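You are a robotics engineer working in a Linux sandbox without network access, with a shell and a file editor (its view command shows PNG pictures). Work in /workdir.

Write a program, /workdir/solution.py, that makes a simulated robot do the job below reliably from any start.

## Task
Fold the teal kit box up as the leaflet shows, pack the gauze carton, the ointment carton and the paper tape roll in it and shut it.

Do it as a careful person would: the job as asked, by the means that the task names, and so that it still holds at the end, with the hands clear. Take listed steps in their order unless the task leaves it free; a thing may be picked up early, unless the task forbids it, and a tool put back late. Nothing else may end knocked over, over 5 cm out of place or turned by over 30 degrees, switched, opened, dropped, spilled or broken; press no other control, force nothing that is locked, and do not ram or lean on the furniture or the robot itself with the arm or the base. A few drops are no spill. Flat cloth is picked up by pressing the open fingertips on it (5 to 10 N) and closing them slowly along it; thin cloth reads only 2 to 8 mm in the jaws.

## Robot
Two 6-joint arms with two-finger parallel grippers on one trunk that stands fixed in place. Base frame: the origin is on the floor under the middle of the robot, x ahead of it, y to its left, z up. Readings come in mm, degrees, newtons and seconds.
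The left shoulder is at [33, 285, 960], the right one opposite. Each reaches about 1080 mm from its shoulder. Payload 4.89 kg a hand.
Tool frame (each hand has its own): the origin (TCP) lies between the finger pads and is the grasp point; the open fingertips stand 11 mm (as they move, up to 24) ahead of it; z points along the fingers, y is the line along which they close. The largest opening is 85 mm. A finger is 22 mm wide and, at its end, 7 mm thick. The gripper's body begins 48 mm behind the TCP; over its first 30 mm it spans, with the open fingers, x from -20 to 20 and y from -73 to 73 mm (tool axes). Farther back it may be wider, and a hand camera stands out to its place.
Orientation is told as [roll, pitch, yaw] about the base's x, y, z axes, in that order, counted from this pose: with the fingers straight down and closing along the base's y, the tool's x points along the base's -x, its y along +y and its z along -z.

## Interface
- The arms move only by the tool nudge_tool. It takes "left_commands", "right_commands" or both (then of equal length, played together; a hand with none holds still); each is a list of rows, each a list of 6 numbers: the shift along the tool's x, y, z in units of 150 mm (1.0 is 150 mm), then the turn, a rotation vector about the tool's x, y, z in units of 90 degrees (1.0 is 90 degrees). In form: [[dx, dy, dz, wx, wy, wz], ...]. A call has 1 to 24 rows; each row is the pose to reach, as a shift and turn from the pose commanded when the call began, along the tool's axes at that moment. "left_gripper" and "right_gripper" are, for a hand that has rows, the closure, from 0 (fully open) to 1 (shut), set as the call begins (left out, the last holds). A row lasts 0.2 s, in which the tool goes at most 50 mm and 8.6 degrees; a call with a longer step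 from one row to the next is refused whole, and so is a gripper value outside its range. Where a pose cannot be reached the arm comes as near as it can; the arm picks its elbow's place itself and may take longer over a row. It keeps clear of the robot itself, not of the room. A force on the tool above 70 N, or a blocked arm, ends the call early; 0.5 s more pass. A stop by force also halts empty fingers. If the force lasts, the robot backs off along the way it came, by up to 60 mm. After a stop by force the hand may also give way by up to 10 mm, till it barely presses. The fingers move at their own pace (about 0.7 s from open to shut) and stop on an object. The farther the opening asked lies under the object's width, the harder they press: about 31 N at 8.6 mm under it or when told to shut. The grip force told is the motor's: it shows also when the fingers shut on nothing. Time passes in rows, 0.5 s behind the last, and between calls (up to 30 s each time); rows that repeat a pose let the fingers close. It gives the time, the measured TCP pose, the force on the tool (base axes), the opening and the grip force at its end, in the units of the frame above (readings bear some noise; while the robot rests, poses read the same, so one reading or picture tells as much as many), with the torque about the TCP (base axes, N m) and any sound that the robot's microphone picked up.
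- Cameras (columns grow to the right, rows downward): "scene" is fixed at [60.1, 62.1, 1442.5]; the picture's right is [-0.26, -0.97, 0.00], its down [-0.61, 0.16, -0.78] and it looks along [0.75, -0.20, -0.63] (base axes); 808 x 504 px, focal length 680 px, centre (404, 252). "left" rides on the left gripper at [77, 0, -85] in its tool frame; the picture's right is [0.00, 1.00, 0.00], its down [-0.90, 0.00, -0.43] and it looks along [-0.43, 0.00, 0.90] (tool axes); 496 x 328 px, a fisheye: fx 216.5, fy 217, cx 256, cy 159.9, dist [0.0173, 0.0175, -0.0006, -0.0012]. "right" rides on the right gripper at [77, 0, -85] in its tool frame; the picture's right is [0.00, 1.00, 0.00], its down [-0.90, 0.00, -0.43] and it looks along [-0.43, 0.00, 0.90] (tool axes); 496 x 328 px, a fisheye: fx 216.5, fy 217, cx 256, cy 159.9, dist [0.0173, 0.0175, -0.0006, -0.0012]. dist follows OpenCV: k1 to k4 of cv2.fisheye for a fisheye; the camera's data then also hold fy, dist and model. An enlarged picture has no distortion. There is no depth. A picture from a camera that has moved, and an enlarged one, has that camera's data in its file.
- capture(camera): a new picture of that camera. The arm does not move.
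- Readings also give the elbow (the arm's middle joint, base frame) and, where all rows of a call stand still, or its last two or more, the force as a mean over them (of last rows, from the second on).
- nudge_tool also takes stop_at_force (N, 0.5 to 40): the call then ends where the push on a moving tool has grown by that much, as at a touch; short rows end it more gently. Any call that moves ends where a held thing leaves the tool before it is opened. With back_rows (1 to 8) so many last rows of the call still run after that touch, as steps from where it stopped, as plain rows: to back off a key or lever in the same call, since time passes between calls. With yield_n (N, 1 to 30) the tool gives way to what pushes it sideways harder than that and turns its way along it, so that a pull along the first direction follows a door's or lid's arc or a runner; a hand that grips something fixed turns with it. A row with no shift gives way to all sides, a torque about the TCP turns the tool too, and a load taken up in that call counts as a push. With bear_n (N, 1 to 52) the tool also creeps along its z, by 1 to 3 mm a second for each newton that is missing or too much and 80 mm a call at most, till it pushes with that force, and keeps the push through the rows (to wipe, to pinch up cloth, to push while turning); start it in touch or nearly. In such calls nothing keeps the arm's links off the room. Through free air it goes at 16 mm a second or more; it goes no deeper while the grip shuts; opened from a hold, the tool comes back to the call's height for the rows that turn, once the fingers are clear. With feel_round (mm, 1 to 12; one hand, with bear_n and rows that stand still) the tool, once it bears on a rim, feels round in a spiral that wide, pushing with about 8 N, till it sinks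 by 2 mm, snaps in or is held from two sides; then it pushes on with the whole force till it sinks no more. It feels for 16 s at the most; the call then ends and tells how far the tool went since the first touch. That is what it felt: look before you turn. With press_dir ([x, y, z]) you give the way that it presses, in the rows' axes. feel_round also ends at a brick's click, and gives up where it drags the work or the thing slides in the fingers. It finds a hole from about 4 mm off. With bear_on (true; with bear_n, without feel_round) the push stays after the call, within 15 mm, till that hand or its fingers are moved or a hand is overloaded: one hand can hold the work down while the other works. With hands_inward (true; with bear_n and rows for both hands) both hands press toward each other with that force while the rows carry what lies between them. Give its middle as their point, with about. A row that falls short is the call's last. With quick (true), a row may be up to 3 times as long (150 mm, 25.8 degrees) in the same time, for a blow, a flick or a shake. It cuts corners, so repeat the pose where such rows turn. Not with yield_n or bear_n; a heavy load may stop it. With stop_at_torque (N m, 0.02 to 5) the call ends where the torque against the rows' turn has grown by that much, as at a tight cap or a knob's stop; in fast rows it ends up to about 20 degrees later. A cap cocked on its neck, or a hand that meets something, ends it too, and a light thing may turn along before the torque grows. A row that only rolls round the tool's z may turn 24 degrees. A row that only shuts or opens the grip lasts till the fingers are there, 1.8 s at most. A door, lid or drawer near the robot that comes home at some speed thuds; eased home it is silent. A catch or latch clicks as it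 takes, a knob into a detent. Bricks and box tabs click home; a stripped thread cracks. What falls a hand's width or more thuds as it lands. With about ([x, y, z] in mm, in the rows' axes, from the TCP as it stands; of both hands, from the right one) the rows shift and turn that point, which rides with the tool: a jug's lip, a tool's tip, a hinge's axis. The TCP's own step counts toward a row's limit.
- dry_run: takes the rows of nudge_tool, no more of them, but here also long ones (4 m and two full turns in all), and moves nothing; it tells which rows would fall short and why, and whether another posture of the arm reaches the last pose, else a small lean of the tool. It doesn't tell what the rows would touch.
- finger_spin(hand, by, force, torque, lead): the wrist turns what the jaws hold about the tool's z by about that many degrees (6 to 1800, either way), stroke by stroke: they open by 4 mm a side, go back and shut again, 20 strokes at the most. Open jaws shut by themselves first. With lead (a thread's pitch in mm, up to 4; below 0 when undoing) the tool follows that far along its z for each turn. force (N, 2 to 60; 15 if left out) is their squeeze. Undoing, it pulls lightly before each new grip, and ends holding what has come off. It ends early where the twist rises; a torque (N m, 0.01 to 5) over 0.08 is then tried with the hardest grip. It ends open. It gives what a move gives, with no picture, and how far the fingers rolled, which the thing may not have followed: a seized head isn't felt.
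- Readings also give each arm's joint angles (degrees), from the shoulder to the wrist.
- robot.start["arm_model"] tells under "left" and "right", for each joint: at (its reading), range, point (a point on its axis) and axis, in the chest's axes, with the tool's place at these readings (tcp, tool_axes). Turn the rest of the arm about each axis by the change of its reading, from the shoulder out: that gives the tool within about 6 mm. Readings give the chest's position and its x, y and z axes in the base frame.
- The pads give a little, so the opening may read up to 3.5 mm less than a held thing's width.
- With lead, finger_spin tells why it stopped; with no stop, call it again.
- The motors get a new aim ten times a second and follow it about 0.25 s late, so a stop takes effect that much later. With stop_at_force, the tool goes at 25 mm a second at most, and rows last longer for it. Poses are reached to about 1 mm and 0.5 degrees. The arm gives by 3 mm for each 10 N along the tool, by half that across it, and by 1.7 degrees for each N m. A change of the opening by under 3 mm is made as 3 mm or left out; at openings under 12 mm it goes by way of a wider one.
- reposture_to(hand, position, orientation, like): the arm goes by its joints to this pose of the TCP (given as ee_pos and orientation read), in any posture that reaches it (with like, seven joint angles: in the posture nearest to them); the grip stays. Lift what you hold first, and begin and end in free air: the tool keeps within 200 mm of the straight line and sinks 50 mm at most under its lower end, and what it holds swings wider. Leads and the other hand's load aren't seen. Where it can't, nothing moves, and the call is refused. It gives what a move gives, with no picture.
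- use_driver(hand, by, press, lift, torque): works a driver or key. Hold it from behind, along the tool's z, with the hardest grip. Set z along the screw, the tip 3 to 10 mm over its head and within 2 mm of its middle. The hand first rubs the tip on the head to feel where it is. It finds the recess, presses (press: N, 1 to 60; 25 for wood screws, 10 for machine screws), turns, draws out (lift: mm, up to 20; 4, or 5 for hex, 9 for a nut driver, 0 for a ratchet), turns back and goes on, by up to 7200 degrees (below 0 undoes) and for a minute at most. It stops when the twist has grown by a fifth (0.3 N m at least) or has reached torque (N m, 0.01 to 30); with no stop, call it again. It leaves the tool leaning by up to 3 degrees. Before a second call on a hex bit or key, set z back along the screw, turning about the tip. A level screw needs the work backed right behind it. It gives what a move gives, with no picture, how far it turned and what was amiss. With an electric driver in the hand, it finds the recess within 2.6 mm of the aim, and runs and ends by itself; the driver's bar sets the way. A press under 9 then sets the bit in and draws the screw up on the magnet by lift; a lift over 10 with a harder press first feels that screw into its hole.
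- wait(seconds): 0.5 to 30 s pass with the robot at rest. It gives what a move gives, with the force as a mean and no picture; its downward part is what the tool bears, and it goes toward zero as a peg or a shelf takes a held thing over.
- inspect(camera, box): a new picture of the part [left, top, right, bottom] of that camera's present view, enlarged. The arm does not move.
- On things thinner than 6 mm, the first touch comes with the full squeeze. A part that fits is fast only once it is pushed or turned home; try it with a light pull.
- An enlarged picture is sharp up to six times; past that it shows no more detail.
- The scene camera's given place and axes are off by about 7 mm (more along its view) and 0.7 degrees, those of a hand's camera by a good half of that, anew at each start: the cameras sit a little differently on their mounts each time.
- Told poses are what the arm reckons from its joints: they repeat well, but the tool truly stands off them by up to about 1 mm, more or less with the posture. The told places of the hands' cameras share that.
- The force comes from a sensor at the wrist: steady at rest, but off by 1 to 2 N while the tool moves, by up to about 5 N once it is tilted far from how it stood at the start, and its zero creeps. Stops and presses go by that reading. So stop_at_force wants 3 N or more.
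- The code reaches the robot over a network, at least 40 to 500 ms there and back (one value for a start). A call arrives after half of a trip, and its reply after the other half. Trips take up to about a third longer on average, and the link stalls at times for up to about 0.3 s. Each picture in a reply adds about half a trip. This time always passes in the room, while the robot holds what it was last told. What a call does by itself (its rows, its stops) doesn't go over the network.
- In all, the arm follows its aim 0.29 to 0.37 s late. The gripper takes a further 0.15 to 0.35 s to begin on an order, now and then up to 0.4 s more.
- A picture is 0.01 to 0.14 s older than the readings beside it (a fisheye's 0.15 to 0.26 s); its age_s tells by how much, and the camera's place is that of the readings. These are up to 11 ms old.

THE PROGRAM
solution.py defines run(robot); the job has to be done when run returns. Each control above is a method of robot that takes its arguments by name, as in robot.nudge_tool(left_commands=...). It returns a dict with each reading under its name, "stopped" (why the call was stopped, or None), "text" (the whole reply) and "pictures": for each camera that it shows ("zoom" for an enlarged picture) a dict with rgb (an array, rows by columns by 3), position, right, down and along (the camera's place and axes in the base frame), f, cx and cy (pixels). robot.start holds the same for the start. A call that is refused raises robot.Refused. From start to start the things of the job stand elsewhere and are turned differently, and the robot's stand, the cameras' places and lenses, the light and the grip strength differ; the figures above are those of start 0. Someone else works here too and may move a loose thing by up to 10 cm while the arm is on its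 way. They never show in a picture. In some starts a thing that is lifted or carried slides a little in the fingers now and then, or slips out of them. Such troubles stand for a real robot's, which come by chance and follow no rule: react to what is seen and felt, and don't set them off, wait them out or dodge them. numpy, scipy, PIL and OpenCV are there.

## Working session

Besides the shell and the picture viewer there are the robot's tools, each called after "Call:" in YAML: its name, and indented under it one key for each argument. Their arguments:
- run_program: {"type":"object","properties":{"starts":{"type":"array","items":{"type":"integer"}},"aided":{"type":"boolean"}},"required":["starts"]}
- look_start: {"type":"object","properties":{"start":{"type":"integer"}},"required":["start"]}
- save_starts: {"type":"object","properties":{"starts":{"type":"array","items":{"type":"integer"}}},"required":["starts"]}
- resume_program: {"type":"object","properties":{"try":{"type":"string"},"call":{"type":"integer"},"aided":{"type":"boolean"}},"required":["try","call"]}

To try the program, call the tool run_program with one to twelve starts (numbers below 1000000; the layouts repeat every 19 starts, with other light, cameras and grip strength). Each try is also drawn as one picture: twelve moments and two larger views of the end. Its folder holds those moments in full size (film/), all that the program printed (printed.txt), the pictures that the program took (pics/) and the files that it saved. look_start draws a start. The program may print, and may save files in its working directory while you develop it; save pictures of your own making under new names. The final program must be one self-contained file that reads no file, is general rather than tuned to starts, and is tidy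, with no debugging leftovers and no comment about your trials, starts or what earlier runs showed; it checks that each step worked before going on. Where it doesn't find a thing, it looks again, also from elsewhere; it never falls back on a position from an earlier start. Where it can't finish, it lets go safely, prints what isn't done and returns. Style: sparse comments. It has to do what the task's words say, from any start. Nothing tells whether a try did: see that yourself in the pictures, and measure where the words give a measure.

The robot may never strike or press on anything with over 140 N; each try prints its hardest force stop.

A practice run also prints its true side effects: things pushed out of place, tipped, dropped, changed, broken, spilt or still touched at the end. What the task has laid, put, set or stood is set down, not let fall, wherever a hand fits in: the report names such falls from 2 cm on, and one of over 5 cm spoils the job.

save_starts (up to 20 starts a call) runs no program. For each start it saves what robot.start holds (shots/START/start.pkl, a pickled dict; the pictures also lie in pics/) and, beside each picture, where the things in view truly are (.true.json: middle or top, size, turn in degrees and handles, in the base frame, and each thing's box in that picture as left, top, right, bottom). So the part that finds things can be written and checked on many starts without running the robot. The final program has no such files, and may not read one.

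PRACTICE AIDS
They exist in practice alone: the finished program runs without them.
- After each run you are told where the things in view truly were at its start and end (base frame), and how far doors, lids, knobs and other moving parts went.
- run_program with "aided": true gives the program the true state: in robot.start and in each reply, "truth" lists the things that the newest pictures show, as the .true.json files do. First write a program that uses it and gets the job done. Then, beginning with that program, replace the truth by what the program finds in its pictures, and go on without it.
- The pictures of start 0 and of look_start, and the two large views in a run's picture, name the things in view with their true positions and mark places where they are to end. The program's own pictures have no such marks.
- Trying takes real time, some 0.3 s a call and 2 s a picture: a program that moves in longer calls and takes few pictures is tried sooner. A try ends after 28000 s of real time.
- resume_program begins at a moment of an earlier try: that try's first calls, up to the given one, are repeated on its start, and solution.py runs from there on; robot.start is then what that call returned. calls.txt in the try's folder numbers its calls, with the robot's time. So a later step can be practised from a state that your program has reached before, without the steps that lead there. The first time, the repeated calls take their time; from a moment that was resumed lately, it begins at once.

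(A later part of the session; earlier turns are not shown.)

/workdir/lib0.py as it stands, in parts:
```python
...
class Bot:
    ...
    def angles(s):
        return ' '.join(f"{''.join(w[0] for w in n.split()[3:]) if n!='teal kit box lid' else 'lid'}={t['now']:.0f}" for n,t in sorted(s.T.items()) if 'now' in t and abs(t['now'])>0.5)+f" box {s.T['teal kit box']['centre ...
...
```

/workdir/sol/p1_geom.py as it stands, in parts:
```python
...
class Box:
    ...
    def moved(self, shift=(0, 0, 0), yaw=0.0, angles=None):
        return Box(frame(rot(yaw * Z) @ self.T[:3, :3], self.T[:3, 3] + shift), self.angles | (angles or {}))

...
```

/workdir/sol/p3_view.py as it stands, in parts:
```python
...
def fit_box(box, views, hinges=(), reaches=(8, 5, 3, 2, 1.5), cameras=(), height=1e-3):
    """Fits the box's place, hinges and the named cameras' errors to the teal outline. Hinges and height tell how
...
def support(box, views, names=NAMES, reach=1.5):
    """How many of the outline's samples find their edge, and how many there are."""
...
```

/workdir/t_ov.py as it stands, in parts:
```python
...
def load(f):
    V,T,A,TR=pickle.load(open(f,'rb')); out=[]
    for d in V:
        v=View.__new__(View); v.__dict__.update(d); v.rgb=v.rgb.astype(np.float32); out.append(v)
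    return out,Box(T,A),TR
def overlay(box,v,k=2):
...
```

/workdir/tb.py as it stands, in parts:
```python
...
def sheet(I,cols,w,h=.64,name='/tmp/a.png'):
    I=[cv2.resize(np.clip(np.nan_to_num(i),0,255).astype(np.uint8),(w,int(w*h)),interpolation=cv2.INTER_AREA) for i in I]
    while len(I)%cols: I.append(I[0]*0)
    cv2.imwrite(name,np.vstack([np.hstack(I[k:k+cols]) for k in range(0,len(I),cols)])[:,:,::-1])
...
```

```bash
cd /workdir; cat sol/p7_bench.py; cat fin.py mk.py
```

```text
# ---------------------------------------------------------------- knowing where things are

TYPICAL_HEIGHT = 740.0  # of a table; a first guess only
TABLE_DEPTH = 550.0


class Bench:
    """The table with the box and the items on it, as last seen."""

    def __init__(self, robot):
        self.rig = Rig(robot)
        self.box = self.table = self.ends = self.leaflet = None
        self.items = {}
        self.doubts = (), ()  # hinges that a move may have changed, and guesses at how they stand
        self.chosen, self.shunned = [], []

    def survey(self):
        rig = self.rig
        views = list(rig.first_view.values())
        self.find_blank(views)
        self.find_room(views)
        for hand in HANDS:
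            rig.grip(hand, 0)
        for hand in HANDS:
            self.park([OTHER[hand]])
            views += self.look_round(hand, apply(self.box.T, 55 * Y), (400, 400, 400, 260))
        self.park(HANDS)
        views += [rig.look('scene'), rig.look('scene', self.box.corners()) or rig.look('scene')]
        self.box = fit_box(self.box, views, cameras=rig.errors, height=20)[0]
        self.find_room(views)
        self.feel_height()
        self.box = fit_box(self.box, views, reaches=(3, 2, 1.5), cameras=rig.errors)[0]
        self.find_room(views)

    def find_blank(self, views):
        for _ in range(2):
            for view in views:
                middle = teal_patch(view, TYPICAL_HEIGHT)
                if middle is None:
                    continue
                for error in self.rig.errors.values():
                    error[:] = 0
                box = search_box(Box(frame(p=middle)), views, 110, range(0, 360, 8))
                self.box = fit_box(box, views, reaches=(20, 12, 8, 5, 3, 2), cameras=self.rig.errors, height=20)[0]
                found, total = support(self.box, views, reach=4)
                if found > max(80, 0.5 * total):
                    return
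            self.rig.move({h: shifted(self.rig.target[h], 80 * Z) for h in HANDS}, step=25, rest=2)
            views[:] = [self.rig.look(camera) for camera in self.rig.errors]
        raise Failed('the flat box was not found')

    def find_room(self, views):
        self.table = find_edge(self.box, views)
        if self.box.T[:3, 0] @ self.table[:3, 0] < 0:
            self.box = self.box.mirrored()
        self.leaflet = find_leaflet(self.table, views)
        for name in SIZES:
            self.items[name] = find_item(name, views, self.table, *self.raster())
        things = [self.box.corners()] + [pose[:3, 3] + [[-20], [20]] * self.table[:3, 1] for pose in self.seen().values()]
        self.ends = find_ends(self.table, views, np.vstack(things))

    def raster(self):
        return np.arange(-TABLE_DEPTH - 20, 60, 3.0), np.arange(-640, 640, 3.0)

    def seen(self):
        return {name: pose for name, pose in self.items.items() if pose is not None}

    def lying_on(self, *panels):
        inverse = np.linalg.inv(self.box.T)
        return [name for name, pose in self.seen().items() if any(PANELS[p].holds((inverse @ pose)[:3, 3]) for p in panels)]

    def update(self, T, angles=None):
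        """Notes the box's new pose and angles; what lies on it goes along."""
        for name in self.lying_on(*FLOORS):
            self.items[name] = T @ np.linalg.inv(self.box.T) @ self.items[name]
        self.box = Box(T, self.box.angles | (angles or {}))

    def walls(self, margin=0.0, but=None):
        """What the arms keep away from, other than the table's top and the box."""
        T, end = self.table, self.ends[1]
        return [block(T, (-900, -2000, -700), (margin - TABLE_DEPTH, 2000, 1500)),
                block(T, (-900, -2000, 230 - margin), (margin - TABLE_DEPTH + 70, 2000, 380 + margin)),
                block(T, (-900, end - margin / 2, -700), (1500, end + 300, 1500)),
                block(self.leaflet, (0, -LEAFLET[1] / 2 - 8, -40), (LEAFLET[0] + 5, LEAFLET[1] / 2 + 8, 9 + margin))
                ] + [item_block(name, pose, -10) for name, pose in self.seen().items() if name != but]

    def obstacles(self, margin=0.0):
        top = block(self.table, (-TABLE_DEPTH, self.ends[0] - 100, -60), (0, self.ends[1], margin))
        return self.walls(margin) + [top] + moved_blocks(self.box.T, card(self.box.angles))

    def park(self, hands):
        """Takes hands to rest, where there is a free way."""
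        for hand in hands:
            for blocks in (self.obstacles(margin=40), self.obstacles()):
                with contextlib.suppress(NoWay):
                    self.rig.travel({hand: rest_pose(hand, blocks)}, blocks)
                    break

    def look_round(self, hand, target, distances):
        """Pictures of a place from poses that differ as much as they can."""
        rig, poses, views = self.rig, [self.rig.target[hand]], []
        for distance in distances:
            ways = look_ways(target, distance)
            costs, choices, _, _ = ways.rated(hand, np.eye(4), self.obstacles(margin=40), 300)
            easy = [ways.make(*choice)[0][0] for cost, choice in zip(costs, choices) if cost < costs[0] + 6]
            easy = [pose for pose in easy if abs(joints(hand, pose)[5]) < 120]
            if easy:
                poses.append(max(easy, key=lambda P: min(gap(P, Q)[1] + 100 * np.linalg.norm(P[:3, 2] - Q[:3, 2])
                                                         for Q in poses[-2:])))
        for pose in sorted(poses[1:], key=lambda P: joints(hand, P)[5]):
            try:
                rig.travel({hand: pose}, self.obstacles(margin=40))
            except NoWay:
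                continue
            views.append(rig.look(hand))
        return views

    def plan(self, worker, helper=None):
        """Chooses hands and ways, if possible others than have led to trouble. Gives each hand's ways and choice."""
        for ways in filter(None, (worker, helper)):
            ways.shun(self.shunned)
        _, hand, *choices = choose(self.box.T, self.walls(), worker, helper)
        if hand is None:
            raise NoWay('the arms cannot reach that')
        return [(h, ways, choice) for h, ways, choice in zip((hand, OTHER[hand]), (worker, helper), choices) if ways]

    def stages(self, part):
        _, ways, choice = part
        return [in_room(self.box.T, stage) for stage in ways.make(*choice)]

    def approach(self, worker, helper=None):
        """Brings the hands over the box for a move and looks again from there. Gives each hand and its stages."""
        parts = self.plan(worker, helper)
        self.chosen = [choice for _, _, choice in parts]
        for _ in range(2):
            self.rig.travel({part[0]: self.stages(part)[0][0] for part in parts}, self.obstacles(),
                            {hand: ways.opening for hand, ways, _ in parts})
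            arrived = dict(self.rig.target)
            self.confirm()
            if all(max(gap(arrived[h], self.rig.target[h])) < 1 for h in HANDS):
                break
        else:
            self.rig.travel({part[0]: self.stages(part)[0][0] for part in parts}, self.obstacles())
        return [value for part in parts for value in (part[0], self.stages(part))]

    def confirm(self):
        before = self.box.T
        self.locate()
        distance, angle = gap(before, self.box.T)
        if distance > 12 or angle > 4:
            raise Failed('the box has moved')

    def pictures(self, points):
        views = [self.rig.look(camera, points) for camera in self.rig.errors]
        return [view for view in views if view]

    def locate(self):
        """Looks where the box is and how the hinges in doubt stand."""
        hinges, guesses = self.doubts
        for attempt in range(3):
            views = self.better_pictures(apply(self.box.T, 40 * Y)) if attempt else self.pictures(self.box.corners())
            box = fit_box(self.box, views, reaches=(10, 6, 3))[0]
            if attempt:
                found = search_box(self.box, views, 130, range(-42, 43, 6))
                found = fit_box(found, views, reaches=(20, 12, 8, 5, 3))[0]
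                box = max(box, found, key=lambda tried: support(tried, views)[0])
            box = likeliest(box, views, guesses)
            bent = {name: 2 for name, angle in box.angles.items() if abs(angle) > 3}
            fitted, spread = fit_box(box, views, bent | dict.fromkeys(hinges, 5), reaches=(5, 3, 2, 1.5))
            found, total = support(fitted, views)
            self.report(Box(fitted.T, box.angles | {name: fitted.angles[name] for name in hinges}), spread[:3], hinges, found, total, attempt)
            if found > max(40, (0.55 if attempt else 0.7) * total) and spread[:3].max() < 0.8:
                self.update(fitted.T, box.angles | {name: fitted.angles[name] for name in hinges})
                self.doubts = (), ()
                return
        raise Failed('the box was not found again')

    def sight(self, name):
        """Looks where an item is: near its last place first, then all over the table."""
        last = self.items[name]
        for attempt in range(2 if last is None else 0, 4):
            if attempt < 2:
                around = last[:3, 3] + grid(*[span(-130, 130, 65)] * 2, [0])
                views = self.better_pictures(last[:3, 3]) if attempt else self.pictures(around)
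                found = find_item(name, views, frame(p=last[:3, 3]), *[np.arange(-170, 170, 3.0)] * 2)
            else:
                views = self.better_pictures(apply(self.table, (-200, self.ends[attempt % 2] * 0.6, 0)))
                found = find_item(name, views, self.table, *self.raster())
            if found is not None:
                if last is not None:
                    period = {GAUZE: 90, OINTMENT: 180, TAPE: 1e-3}[name]
                    turn = wrap(heading(found[:3, 0]) - heading(last[:3, 0]), period)
                    found = frame(rot(turn * Z) @ last[:3, :3], found[:3, 3])
                self.items[name] = found
                self.report_item(name)
                return
        raise Failed(f'the {name} was not found')

    def report_item(self, *_):
        pass

    def report(self, *_):
        pass

    def better_pictures(self, target):
        """From higher up and other sides, with the arms out of the scene camera's way."""
        rig, views = self.rig, []
        for hand in HANDS:
            self.park([OTHER[hand]])
            views += self.look_round(hand, target, (340, 300))
        self.park(HANDS)
        return views + [rig.look('scene')]

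    def feel_height(self):
        """Touches the box's base to learn the table's height."""
        rig = self.rig
        (part,) = self.plan(press_ways(on_card((0, 0, 0), (-30, 0, 1)), [], most=10))
        hand, (above, touch, _) = part[0], self.stages(part)
        rig.travel({hand: above[0]}, self.obstacles())
        rig.move({hand: shifted(touch[0], 14 * Z)}, step=20, rest=2)
        if not rig.move({hand: shifted(touch[0], -14 * Z)}, step=1.5, stop_at_force=6):
            raise Failed('the finger did not meet the box')
        rise = rig.pose(hand)[2, 3] - 0.3 - touch[0][2, 3]
        rig.move({hand: above[0]}, step=20, rest=2)
        self.box = self.box.moved(rise * Z)

    def press(self, poses, force=15.0):
        """Sets shut fingers down at these poses, and corrects their depth till they bear about that force."""
        rig = self.rig
        rig.move({h: shifted(pose, 12 * Z) for h, pose in poses.items()}, step=20, rest=3)
        idle = {h: rig.force(h)[2] for h in poses}
        depths = dict.fromkeys(poses, PRELOAD * force / 15)
        for _ in range(6):
            rig.move({h: shifted(pose, -depths[h] * Z) for h, pose in poses.items()}, step=5, rest=3, most=force + 25)
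            missing = {h: force - (rig.force(h)[2] - idle[h]) for h in poses}
            if max(map(abs, missing.values())) < 3.5:
                return depths
            depths = {h: depths[h] + np.clip(0.35 * missing[h], -3, 3.5) for h in poses}
        raise Failed('a finger does not bear on the box as it should')

    def lift_off(self, hands, height=115.0):
        rig = self.rig
        level = self.table[2, 3] + height
        rig.move({h: shifted(rig.target[h], max(level - rig.target[h][2, 3], 0) * Z) for h in hands}, step=15, rest=2)
        rig.trail = []
import glob,re
# the final program: the sources without the dev stubs
s=''.join(open(p).read() for p in sorted(glob.glob('sol/p[1-8]*.py')))
s=re.sub(r'    def (report|report_item|note_trouble)\(.*\n        pass\n\n','',s)
s=re.sub(r' *self\.(report|report_item|note_trouble)\(.*\n','',s)
assert 'report' not in s and 'pickle' not in s
open('solution.py','w').write(s.rstrip()+'\n'); compile(s,'solution.py','exec')
import sys,glob,pickle
# mk.py ["stmt;;stmt" [RUN CALL]]  -> solution.py with dev hooks
s=''.join(open(p).read() for p in sorted(glob.glob('sol/p[1-8]*.py')))+open('sol/d_hooks.py').read()
s+=f"\nCODE={(sys.argv[1].replace(';;',chr(10)) if len(sys.argv)>1 else '')!r}\n"
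if len(sys.argv)>2:
    S=pickle.load(open(sorted(glob.glob(f'runs/{sys.argv[2]}*/states.pkl'))[0],'rb')); s+=f'STATE={S[int(sys.argv[3])]!r}\nFIRST={sys.argv[3]}\n'
else: s+='STATE=None\nFIRST=0\n'
open('solution.py','w').write(s)
```

```bash
cd /workdir; ls runs/064_start55 | tail -20; cat t_ov.py; cat sol/d_hooks.py | sed -n 1,128p
```

```text
v436.pkl
v444.pkl
v447.pkl
v451.pkl
v465.pkl
v479.pkl
v488.pkl
v502.pkl
v505.pkl
v510.pkl
v521.pkl
v529.pkl
v532.pkl
v535.pkl
v538.pkl
v541.pkl
v548.pkl
v562.pkl
v567.pkl
v574.pkl
exec(open('tb.py').read())
def load(f):
    V,T,A,TR=pickle.load(open(f,'rb')); out=[]
    for d in V:
        v=View.__new__(View); v.__dict__.update(d); v.rgb=v.rgb.astype(np.float32); out.append(v)
    return out,Box(T,A),TR
def overlay(box,v,k=2):
    im=cv2.resize(255*(np.clip(v.rgb,0,255)/255)**.7,None,fx=k,fy=k,interpolation=cv2.INTER_CUBIC).astype(np.float32)
    m=cv2.resize(v.clear.astype(np.uint8),im.shape[1::-1],interpolation=cv2.INTER_NEAREST)==0; im[m]=im[m]*.7+[40,0,40]
    panels,flat,px,n=outline(box,v)
    if len(panels):
        size=np.median(np.linalg.norm(placed(box,panels,flat)-v.eye(),axis=1))/v.focal[0]
        f=np.isfinite(teal_ends(v,px,n,max(1.5/size,1.5)))
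        for p,ok in zip(px,f): cv2.circle(im,tuple(((p+.5)*k).astype(int)),3,(255,255,0) if ok else (255,0,0),-1)
        cv2.putText(im,f'{v.camera} {f.sum()}/{len(f)}',(10,40),0,1.3,(255,255,255),2)
    return im
if __name__=='__main__':
    I=[]
    for a in sys.argv[2:]:
        V,b,TR=load(sorted(glob.glob(f'runs/{sys.argv[1]}*/v{a}.pkl'))[0]); b=fit_box(b,V,reaches=(10,6,3,2,1.5))[0]
        I+=[overlay(b,v) for v in V]
    sheet(I,3,620)
# ---- dev hooks
import pickle,time,traceback
np.set_printoptions(suppress=True,precision=1,linewidth=200)
TRUTH={}; RIG=[]; SHOWGRIP=False; LOG=open('log.txt','w',buffering=1)
def log(*a): print(*a,file=LOG)
def GAP(d):
    A=[Posture(h,frame(Rotation.from_euler('xyz',d[h+'_orientation'],degrees=True).as_matrix()@DOWN,d[h+'_ee_pos']),min(85,d[h+'_grip_width'])) for h in HANDS]
    G=np.linalg.norm(A[0].balls[:,None]-A[1].balls,axis=-1)-A[0].radii[:,None]-A[1].radii; i,k=np.unravel_index(G.argmin(),G.shape)
    return f'gap {G.min():.0f} {i-A[0].gripper},{k-A[1].gripper} own {A[0].own_room():.0f} {A[1].own_room():.0f}'
class Spy:
    def __init__(s,r): s.r=r; s.n=0; s.start=r.start; s.take(r.start); s.Refused=r.Refused
    def take(s,d):
        t=d.get('truth') or []
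        if isinstance(t,dict): t=t.get('things',t)
        for x in t: TRUTH[x['name']]=x
        return d
    def __getattr__(s,name):
        def call(**k):
            s.n+=1; d=s.take(getattr(s.r,name)(**k))
            if d.get('stopped') and 'as was asked' not in d['stopped']: log('  STOP',s.n,d['stopped'][:70])
            for l in d['text'].splitlines():
                if l.startswith('heard'): log('  ',s.n,l[:50])
                if 'out of reach' in l: log('  REACH',s.n,l[:200],GAP(d))
            if name=='nudge_tool':
                for h in HANDS:
                    if h+'_gripper' in k and RIG and SHOWGRIP: log('   grip',s.n,h[0],round(85*(1-k[h+'_gripper']),1),d[h+'_grip_width'],d[h+'_grip_force'])
                F=[np.linalg.norm(d[h+'_force']) for h in HANDS]
                if max(F)>32: log('   force',s.n,np.array(d['left_force']),np.array(d['right_force']))
            return d
        return call
def true_angles(box):
    near,far=('right','left') if np.linalg.det(box.T)>0 else ('left','right')
    key={'front':'front wall','top':'wall top','inner':'inner wall','back':'back wall','lid':'lid'}
    out={}
    for n in NAMES[1:]:
        k=key.get(n,n.replace('near',near).replace('far',far).replace('wing','lid wing'))
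        t=TRUTH.get('teal kit box '+k) if n!='flap' else next((v for m,v in TRUTH.items() if 'flap' in m),None)
        if t and 'now' in t: out[n]=t['now']
    return out
def short(n): return ''.join(w[0] for w in n.split()) if ' ' in n else n
def _report(self,box,spread,hinges,found,total,attempt):
    t=TRUTH.get('teal kit box'); A=true_angles(box) if t else {}
    e=f"err {box.T[:2,3]-t['centre'][:2]} {wrap(heading(box.T[:3,1])-90-t['yaw']):.1f}" if t else ''
    L=np.linalg.inv(self.table)@box.T
    log(f' {self.rig.robot.n} see{attempt or ""} {L[0,3]:.0f},{L[1,3]:.0f},{wrap(heading(L[:3,0])):.1f}',e,f'{found/max(total,1):.2f}/{total} sd{spread.max():.1f}',
        *[f"{short(h)}={box.angles[h]:.0f}"+(f"({A[h]:.0f})" if h in A else '') for h in box.angles if h in hinges or (abs(A.get(h,box.angles[h])-box.angles[h])>5)])
Bench.report=_report
Job.note_trouble=lambda self,e: log(' TROUBLE',self.rig.robot.n,type(e).__name__,str(e)[:70],'in',*[f.name for f in traceback.extract_tb(e.__traceback__) if f.name!='g'][-4:])
def _ri(self,name):
    P=self.items[name]; t=TRUTH.get(name); L=np.linalg.inv(self.box.T)@P
    log(f' {self.rig.robot.n} {name[:5]} box {L[0,3]:.0f},{L[1,3]:.0f},{wrap(heading(L[:3,0]),180):.0f}',f"err {P[:2,3]-t['centre'][:2]} {wrap(heading(P[:3,0])-t['yaw'],90):.0f} z{t['centre'][2]:.0f}" if t else '')
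Bench.report_item=_ri
_pics=Bench.pictures; _better=Bench.better_pictures
def _dumping(f):
    def g(self,points):
        V=f(self,points)
        if DUMP: pickle.dump(([dict(v.__dict__,rgb=v.rgb.round().astype(np.uint8),pixels=None) for v in V],self.box.T,self.box.angles,dict(TRUTH)),open(f'v{self.rig.robot.n:03d}.pkl','wb'))
        return V
    return g
Bench.pictures=_dumping(_pics); Bench.better_pictures=_dumping(_better); DUMP=True
_plan=Bench.plan
def _planned(self,*a,**k):
    P=_plan(self,*a,**k); log('   plan',*[f'{h[0]}{[round(float(v)) for v in c]}'.replace(' ','') for h,_,c in P]); return P
Bench.plan=_planned
_ps=Job.plan_shift
def _pls(self,*a,**k):
    P=_ps(self,*a,**k)
    if P is None: return P
    log('   plan',P[1][0],'turn',P[0].turn,'lean',P[0].lean,*[[round(float(v)) for v in c[1]] for c in P[2:]]); return P
Job.plan_shift=_pls
_st=Job.plan_stations
def _pst(self):
    inv=np.linalg.inv(self.table)
    log('room: edge',self.table[:3,3],round(heading(self.table[:3,1]),1),'ends',np.round(self.ends),'leaflet',apply(inv,self.leaflet[:3,3]).round(),'box',apply(inv,self.box.T[:3,3]).round(),{n[0]:apply(inv,P[:3,3])[:2].round().tolist() for n,P in self.seen().items()})
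    for n in self.seen(): _ri(self,n)
    _st(self); log('stations',*[f'{short(n)}:{self.along(self.stations[n]):.0f}' for n in STEPS],'d',self.direction(self.box.T))
Job.plan_stations=_pst
STATES={}
def dump(j): return dict(T=j.box.T,angles=j.box.angles,table=j.table,ends=j.ends,leaflet=j.leaflet,items=j.items,errors=j.rig.errors,bends=j.bends,stations=j.stations,coming=j.coming,opening=j.rig.opening,target=j.rig.target)
def plain(v): return {k:plain(x) for k,x in v.items()} if isinstance(v,dict) else np.round(v,5).tolist() if v is not None else None
def restore(j,d):
    j.box=Box(np.array(d['T']),d['angles']); j.table=np.array(d['table']); j.ends=d['ends']; j.leaflet=np.array(d['leaflet'])
    j.items={k:None if v is None else np.array(v) for k,v in d['items'].items()}; j.bends.update({k:v for k,v in d['bends'].items() if k in j.bends}); j.rig.opening.update(d['opening'])
    j.stations={k:np.array(T) for k,T in d['stations'].items()}; j.coming=[np.array(T) for T in d['coming']]
    for k,v in d['errors'].items(): j.rig.errors[k][:]=v
def traced(cls,name):
    f=getattr(cls,name)
    def g(self,*a,**k):
        STATES[self.rig.robot.n]=plain(dump(self)) if self.table is not None else None
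        pickle.dump(STATES,open('states.pkl','wb'))
        log(f'#{self.rig.robot.n} {name}',*[x if isinstance(x,str) else round(x) for x in a if isinstance(x,(str,int,float))])
        return f(self,*a,**k)
    setattr(cls,name,g)
for _n in ('plan_stations','drag','fold','lay_lid_flat','roll_over','carry','shut','shift_item','draw_near','change_station','push_in','let_go'):
    if hasattr(Job,_n): traced(Job,_n)
_settle=Rig.settle
def _settled(self,hands):
    for h in hands:
        d,a=gap(self.pose(h),self.aim[h])
        if d>4 or a>2: log('   SHORT',self.robot.n,h,round(d),round(a),'q',np.array(self.reading[h+'_joint angles']),'want',joints(h,self.target[h]))
    _settle(self,hands)
Rig.settle=_settled
_check=Rig.check_grip
def _checked(self,h):
    log('   holds',self.robot.n,round(self.opening[h],1),self.width(h),self.squeeze(h)); return _check(self,h)
Rig.check_grip=_checked
_run=run
def run(robot):
    r=Spy(robot); r.n+=FIRST
    try:
        if not CODE: _run(r)
        else:
            j=Job(r)
            if STATE: restore(j,STATE)
            try: exec(CODE,globals()|{'j':j,'robot':r})
            finally: STATES[r.n]=j.box and plain(dump(j)); pickle.dump(STATES,open('states.pkl','wb'))
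    except Exception: print(traceback.format_exc()[-400:]); log(traceback.format_exc()); robot.capture(camera='scene')
    t=TRUTH.get('teal kit box')
    if t: log('#',r.n,'end',{short(k):round(v) for k,v in true_angles(Box(np.eye(4))).items()})
def watch(j,keys,points=None):
    """dev: after every move, log true angles, tool poses and forces in box axes"""
    rig=j.rig; mv=rig.move; T=j.box.T; L=np.linalg.inv(T)
    def g(paths,*a,**k):
        try: return mv(paths,*a,**k)
        finally:
            rig.look('scene',apply(T,grid((-95,95),(-130,0),(0,90)) if points is None else points)); A=true_angles(j.box); tb=TRUTH['teal kit box']
            log(' w',rig.robot.n,*[f'{short(k)}{A.get(k,-99):.0f}' for k in keys],*[f"{h[0]}{apply(L@rig.pose(h),(0,0,tip_lead(rig.width(h)))).round().astype(int).tolist()}F{(rig.force(h)@T[:3,:3]).round().astype(int).tolist()}w{rig.width(h):.0f}/{rig.reading[h+'_grip_force']:.0f}".replace(' ','') for h in (paths or HANDS)],'box',apply(L,tb['centre'])[:2].round(),round(wrap(tb['yaw']+90-heading(T[:3,1]))))
    rig.move=g
```

```bash
cd /workdir; cat sol/p3_view.py
```

```text
# ---------------------------------------------------------------- pictures

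class View:
    """A picture with its camera. Mount is the frame in which that camera's error is constant;
    balls (x, y, z, radius) cover the robot."""

    def __init__(self, camera, picture, mount, errors, balls):
        self.camera, self.errors = camera, errors
        self.rgb = cv2.GaussianBlur(picture['rgb'].astype(np.float32), (0, 0), 0.8)
        self.told = frame(np.column_stack([picture[k] for k in ('right', 'down', 'along')]), picture['position'])
        self.mount = frame(mount, picture['position'])
        self.focal = np.array([picture['f'], picture.get('fy', picture['f'])])
        self.centre = np.array([picture['cx'], picture['cy']]) - 0.5
        self.fisheye = picture['dist'] if picture.get('model') == 'fisheye' else None
        self.size = np.array(self.rgb.shape[1::-1])
        self.pixels = np.stack(np.meshgrid(*(np.arange(1.5, n, 4) for n in self.size)), -1)
        self.clear = ~self.covered(balls)

    def covered(self, balls):
        """A coarse mask of what these balls hide."""
        offsets = balls[:, :3] - self.eye()
        sines = balls[:, 3] / np.linalg.norm(offsets, axis=1)
        outside = sines < 0.7
        return (self.rays(self.pixels) @ unit(offsets[outside]).T > np.sqrt(1 - sines[outside] ** 2)).any(-1)

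    def pose(self, error=None):
        error = self.errors[self.camera] if error is None else error
        return self.mount @ frame(rot(error[3:6]), error[:3]) @ np.linalg.inv(self.mount) @ self.told

    def eye(self):
        return self.pose()[:3, 3]

    def project(self, points, error=None):
        T = self.pose(error)
        P = (np.asarray(points, float) - T[:3, 3]) @ T[:3, :3]
        if self.fisheye is None:
            return self.centre + self.focal * P[..., :2] / np.maximum(P[..., 2:], 1)
        off = np.arctan2(np.hypot(P[..., :1], P[..., 1:2]), P[..., 2:])
        return self.centre + self.focal * unit(P[..., :2]) * off * np.polyval([*self.fisheye[::-1], 1], off ** 2)

    def rays(self, pixels):
        m = (pixels - self.centre) / self.focal
        if self.fisheye is None:
            rays = np.concatenate([m, np.ones_like(m[..., :1])], -1)
        else:
            off = radius = np.linalg.norm(m, axis=-1, keepdims=True)
            for _ in range(4):
                off = radius / np.polyval([*self.fisheye[::-1], 1], off ** 2)
            rays = np.concatenate([unit(m) * np.sin(off), np.cos(off)], -1)
        return unit(rays) @ self.pose()[:3, :3].T

    def on_plane(self, pixels, height):
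        rays, eye = self.rays(pixels), self.eye()
        return eye + rays * (height - eye[2]) / np.minimum(rays[..., 2:], -1e-3)

    def inside(self, pixels):
        inside = ((pixels > 3) & (pixels < self.size - 4)).all(-1)
        if self.fisheye is not None:
            inside &= np.linalg.norm(pixels - self.centre, axis=-1) < 1.08 * self.focal[0]
        return inside

    def shows(self, pixels):
        cells = (np.clip(pixels, 0, self.size - 4) // 4).astype(int)
        return self.inside(pixels) & self.clear[cells[..., 1], cells[..., 0]]

    def sample(self, points):
        """The colours at points of the room; NaN where they are out of sight."""
        pixels = self.project(points)
        return np.where(self.shows(pixels)[..., None], self.colours(pixels), np.nan)

    def colours(self, pixels):
        flat = pixels.reshape(-1, 2).astype(np.float32)
        rows = np.resize(flat, (len(flat) // 1024 + 1, 1024, 2))
        found = cv2.remap(self.rgb, rows, None, cv2.INTER_LINEAR).reshape(-1, 3)[:len(flat)]
        return found.reshape(pixels.shape[:-1] + (3,))


def tealness(rgb):
    r, g, b = np.moveaxis(rgb, -1, 0)
    return (g - r - 1.5 * np.maximum(b - 1.2 * g, 0)) / (g + r + 25)


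def rim_samples():
    """Points along the panels' outlines: panel index, place, outward direction, and whether it is a cut."""
    rows = []
    for index, panel in enumerate(PANELS.values()):
        for a, b, normal in zip(panel.corners, panel.ends, panel.normals):
            count = int(np.linalg.norm(b - a) / 5)
            for t in (np.arange(1, count) / count):
                p = a + t * (b - a)
                on_tab = NAMES[index] == 'inner' and normal[1] < -0.9 and 31 < abs(p[0]) < 70
                if not on_tab:
                    rows.append((index, p, normal, not any(o.holds(p + 0.5 * normal) for o in PANELS.values())))
    return [np.array(column) for column in zip(*rows)]


def face_samples():
    flat = grid(np.arange(-132, 140, 24), np.arange(-165, 300, 20), [0])
    rows = [(index, p) for index, panel in enumerate(PANELS.values()) for p in flat[panel.holds(flat, -2)]]
    return [np.array(column) for column in zip(*rows)]


RIM_PANEL, RIM_POINT, RIM_OUT, RIM_CUT = rim_samples()
FACE_PANEL, FACE_POINT = face_samples()


def placed(box, panels, points):
    frames = np.array(list(box.frames.values()))[panels]
    return np.einsum('nij,nj->ni', frames[:, :3, :3], points) + frames[:, :3, 3]


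def first_hit(box, eye, rays):
    """How far each ray goes till it meets the card."""
    nearest = np.full(len(rays), np.inf)
    for name, F in box.frames.items():
        start, along = (eye - F[:3, 3]) @ F[:3, :3], rays @ F[:3, :3]
        far = -start[2] / np.where(np.abs(along[:, 2]) < 1e-6, 1e-6, along[:, 2])
        hit = (far > 0) & PANELS[name].holds(start + far[:, None] * along, 0.5)
        nearest = np.where(hit, np.minimum(nearest, far), nearest)
    return nearest


def outline(box, view, names=NAMES):
    """The rim samples at which a teal face should end in this view, with their pixels and pixel normals."""
    eye = view.eye()
    chosen = np.isin(RIM_PANEL, [NAMES.index(n) for n in names])
    panels, flat, out, cut = RIM_PANEL[chosen], RIM_POINT[chosen], RIM_OUT[chosen], RIM_CUT[chosen]
    middle = placed(box, panels, flat)
    facing = dot(placed(box, panels, flat + Z) - middle, unit(eye - middle))
    lift = SKIN * np.sign(facing)[:, None] * Z
    P = placed(box, panels, flat + lift)
    pixels, along, beyond, across = view.project(
        [P] + [placed(box, panels, flat + d) for d in (lift + np.cross(out, Z), lift + out, -lift)])
    normals = unit(along - pixels)[:, ::-1] * [1, -1]
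    scale = dot(beyond - pixels, normals)
    normals *= np.sign(scale)[:, None]
    within = placed(box, panels, flat + lift - 2.5 * out) - eye
    seen = first_hit(box, eye, unit(within)) > np.linalg.norm(within, axis=1) - 2
    ends = np.isinf(first_hit(box, eye, view.rays(pixels + 4 * normals)))
    ends |= cut & (dot(across - pixels, normals) > 2)
    good = view.shows(pixels) & seen & ends & (np.abs(facing) > 0.12)
    return panels[good], (flat + lift)[good], pixels[good], normals[good]


def teal_ends(view, pixels, normals, reach):
    """Along each normal, where teal gives way to something else; NaN where it does not."""
    steps = np.arange(-reach - 3, reach + 3.1, 0.5)
    rgb = view.colours(pixels[:, None] + steps[:, None] * normals[:, None])
    teal, green = tealness(rgb), rgb[..., 1] - rgb[..., 0]
    fall = green[:, 2:-6] - green[:, 6:-2]
    before, fall, after = fall[:, :-2], fall[:, 1:-1], fall[:, 2:]
    inner, outer, steps = teal[:, :-10], teal[:, 10:], steps[5:-5]
    edge = (inner > 0.1) & (outer < 0.65 * inner) & (fall > 4) & (fall >= before) & (fall >= after)
    best = np.arange(len(pixels)), (edge * fall / (1 + (steps / reach) ** 2)).argmax(1)
    finer = 0.25 * (after - before) / np.maximum(2 * fall - before - after, 1e-3)
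    return np.where(edge, steps + finer, np.nan)[best]


def fit_box(box, views, hinges=(), reaches=(8, 5, 3, 2, 1.5), cameras=(), height=1e-3):
    """Fits the box's place, hinges and the named cameras' errors to the teal outline. Hinges and height tell how
    unsure these are; reaches are in mm. Gives the box and the standard deviations of x, y, yaw and the hinges."""
    hinges, cameras = dict(hinges), list(cameras)
    errors, expected = views[0].errors, box.angles
    first_error = 4 + len(hinges)
    prior = np.array([30, 30, 10, height, *hinges.values()]
                     + [v for c in cameras for v in ([8] * 3 + [0.7] * 3 if c == 'scene' else [4] * 3 + [0.4] * 3)])

    def state(x):
        moved = box.moved((x[0], x[1], x[3]), x[2], {h: box.angles[h] + a for h, a in zip(hinges, x[4:])})
        return moved, {c: errors[c] + e for c, e in zip(cameras, x[first_error:].reshape(-1, 6))}

    for reach in reaches:
        matches = []
        for view in views:
            panels, flat, pixels, normals = outline(box, view)
            if len(panels) > 5:
                size = np.linalg.norm(placed(box, panels, flat) - view.eye(), axis=1) / view.focal[0]
                found = teal_ends(view, pixels, normals, np.clip(reach / np.median(size), 2.5, 40))
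                ok = np.isfinite(found)
                matches.append((view, panels[ok], flat[ok], normals[ok], (dot(pixels, normals) + found)[ok], size[ok]))
        if sum(len(m[1]) for m in matches) < 20:
            return box, prior[np.r_[:3, 4:first_error]]

        def misfit(x):
            moved, tried = state(x)
            return np.concatenate([(dot(v.project(placed(moved, panels, flat), tried.get(v.camera)), normals) - at) * size
                                   for v, panels, flat, normals, at, size in matches])

        r = misfit(0 * prior)
        J = np.column_stack([(misfit(0.01 * e) - r) / 0.01 for e in np.eye(len(prior))])
        noise = np.hypot(1.0, np.concatenate([m[5] for m in matches]))
        offset = np.r_[np.zeros(4), [box.angles[h] - expected[h] for h in hinges], *(errors[c] for c in cameras)]
        x = 0 * prior
        for _ in range(6):
            w = 1 / (1 + ((r + J @ x) / (0.4 * reach * noise)) ** 2) ** 2 / noise ** 2
            H = J.T @ (w[:, None] * J) + np.diag(prior ** -2)
            x = -np.linalg.solve(H, J.T @ (w * r) + offset / prior ** 2)
        box, tried = state(x)
        errors.update(tried)
    return box, np.sqrt(np.diag(np.linalg.inv(H)))[np.r_[:3, 4:first_error]]


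def support(box, views, names=NAMES, reach=1.5):
    """How many of the outline's samples find their edge, and how many there are."""
    found = total = 0
    for view in views:
        panels, flat, pixels, normals = outline(box, view, names)
        if len(panels):
            size = np.median(np.linalg.norm(placed(box, panels, flat) - view.eye(), axis=1)) / view.focal[0]
            found += np.isfinite(teal_ends(view, pixels, normals, max(reach / size, 1.5))).sum()
            total += len(panels)
    return found, total


def likeliest(box, views, guesses):
    """The box as it is, or with guessed angles at which clearly more of its outline is found."""
    def merit(tried):
        found, total = support(tried, views, reach=2.5)
        return found - 0.6 * (total - found) + 6 * (tried is box)

    return max((box, *(box.moved(angles=guess) for guess in guesses)), key=merit) if guesses else box


def sweep(name, angles):
    return [{name: angle} for angle in angles]


def search_box(box, views, radius, yaws):
    """The place near this box at which most of its faces fall on teal."""
    shifts = grid(*[span(-radius, radius, 12)] * 2, [0])
    best = []
    for yaw in yaws:
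        points = placed(box.moved(yaw=yaw), FACE_PANEL, FACE_POINT) + shifts[:, None]
        score = 0
        for view in views:
            score += np.nan_to_num(np.clip(tealness(view.sample(points)), -0.05, 0.2), nan=0.08).sum(1)
        best.append((score.max(), yaw, tuple(shifts[score.argmax()])))
    _, yaw, shift = max(best)
    return box.moved(shift, yaw)


def teal_patch(view, height):
    """The middle of the largest teal patch, taken to lie on the table, or None."""
    mask = cv2.morphologyEx((tealness(view.rgb) > 0.17).astype(np.uint8), cv2.MORPH_OPEN, np.ones((5, 5), np.uint8))
    count, labels, stats, _ = cv2.connectedComponentsWithStats(mask)
    if count < 2:
        return None
    pixels = np.argwhere(labels == 1 + stats[1:, cv2.CC_STAT_AREA].argmax())[::7, ::-1]
    return np.median(view.on_plane(pixels.astype(float), height), axis=0)
```

```bash
cd /workdir; export OMP_NUM_THREADS=1; cat > t_x.py <<'E'
exec(open('t_ov.py').read().split("if __name__")[0])
V,b,TR=load('runs/064_start55/v574.pkl'); b=fit_box(b,V,reaches=(10,6,3))[0]
I=[overlay(b,v) for v in V]+[overlay(b.moved(angles={'lid':70}),v) for v in V]
for a in range(50,97,7): print(a,support(b.moved(angles={'lid':a}),V,reach=2.5))
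print(b.angles['lid'],support(b,V,reach=2.5))
sheet(I,3,620)
E
python t_x.py
```

```text
50 (np.int64(108), 189)
57 (np.int64(108), 187)
64 (np.int64(110), 155)
71 (np.int64(138), 172)
78 (np.int64(111), 168)
85 (np.int64(107), 165)
92 (np.int64(140), 186)
90.92993774928829 (np.int64(121), 167)
```

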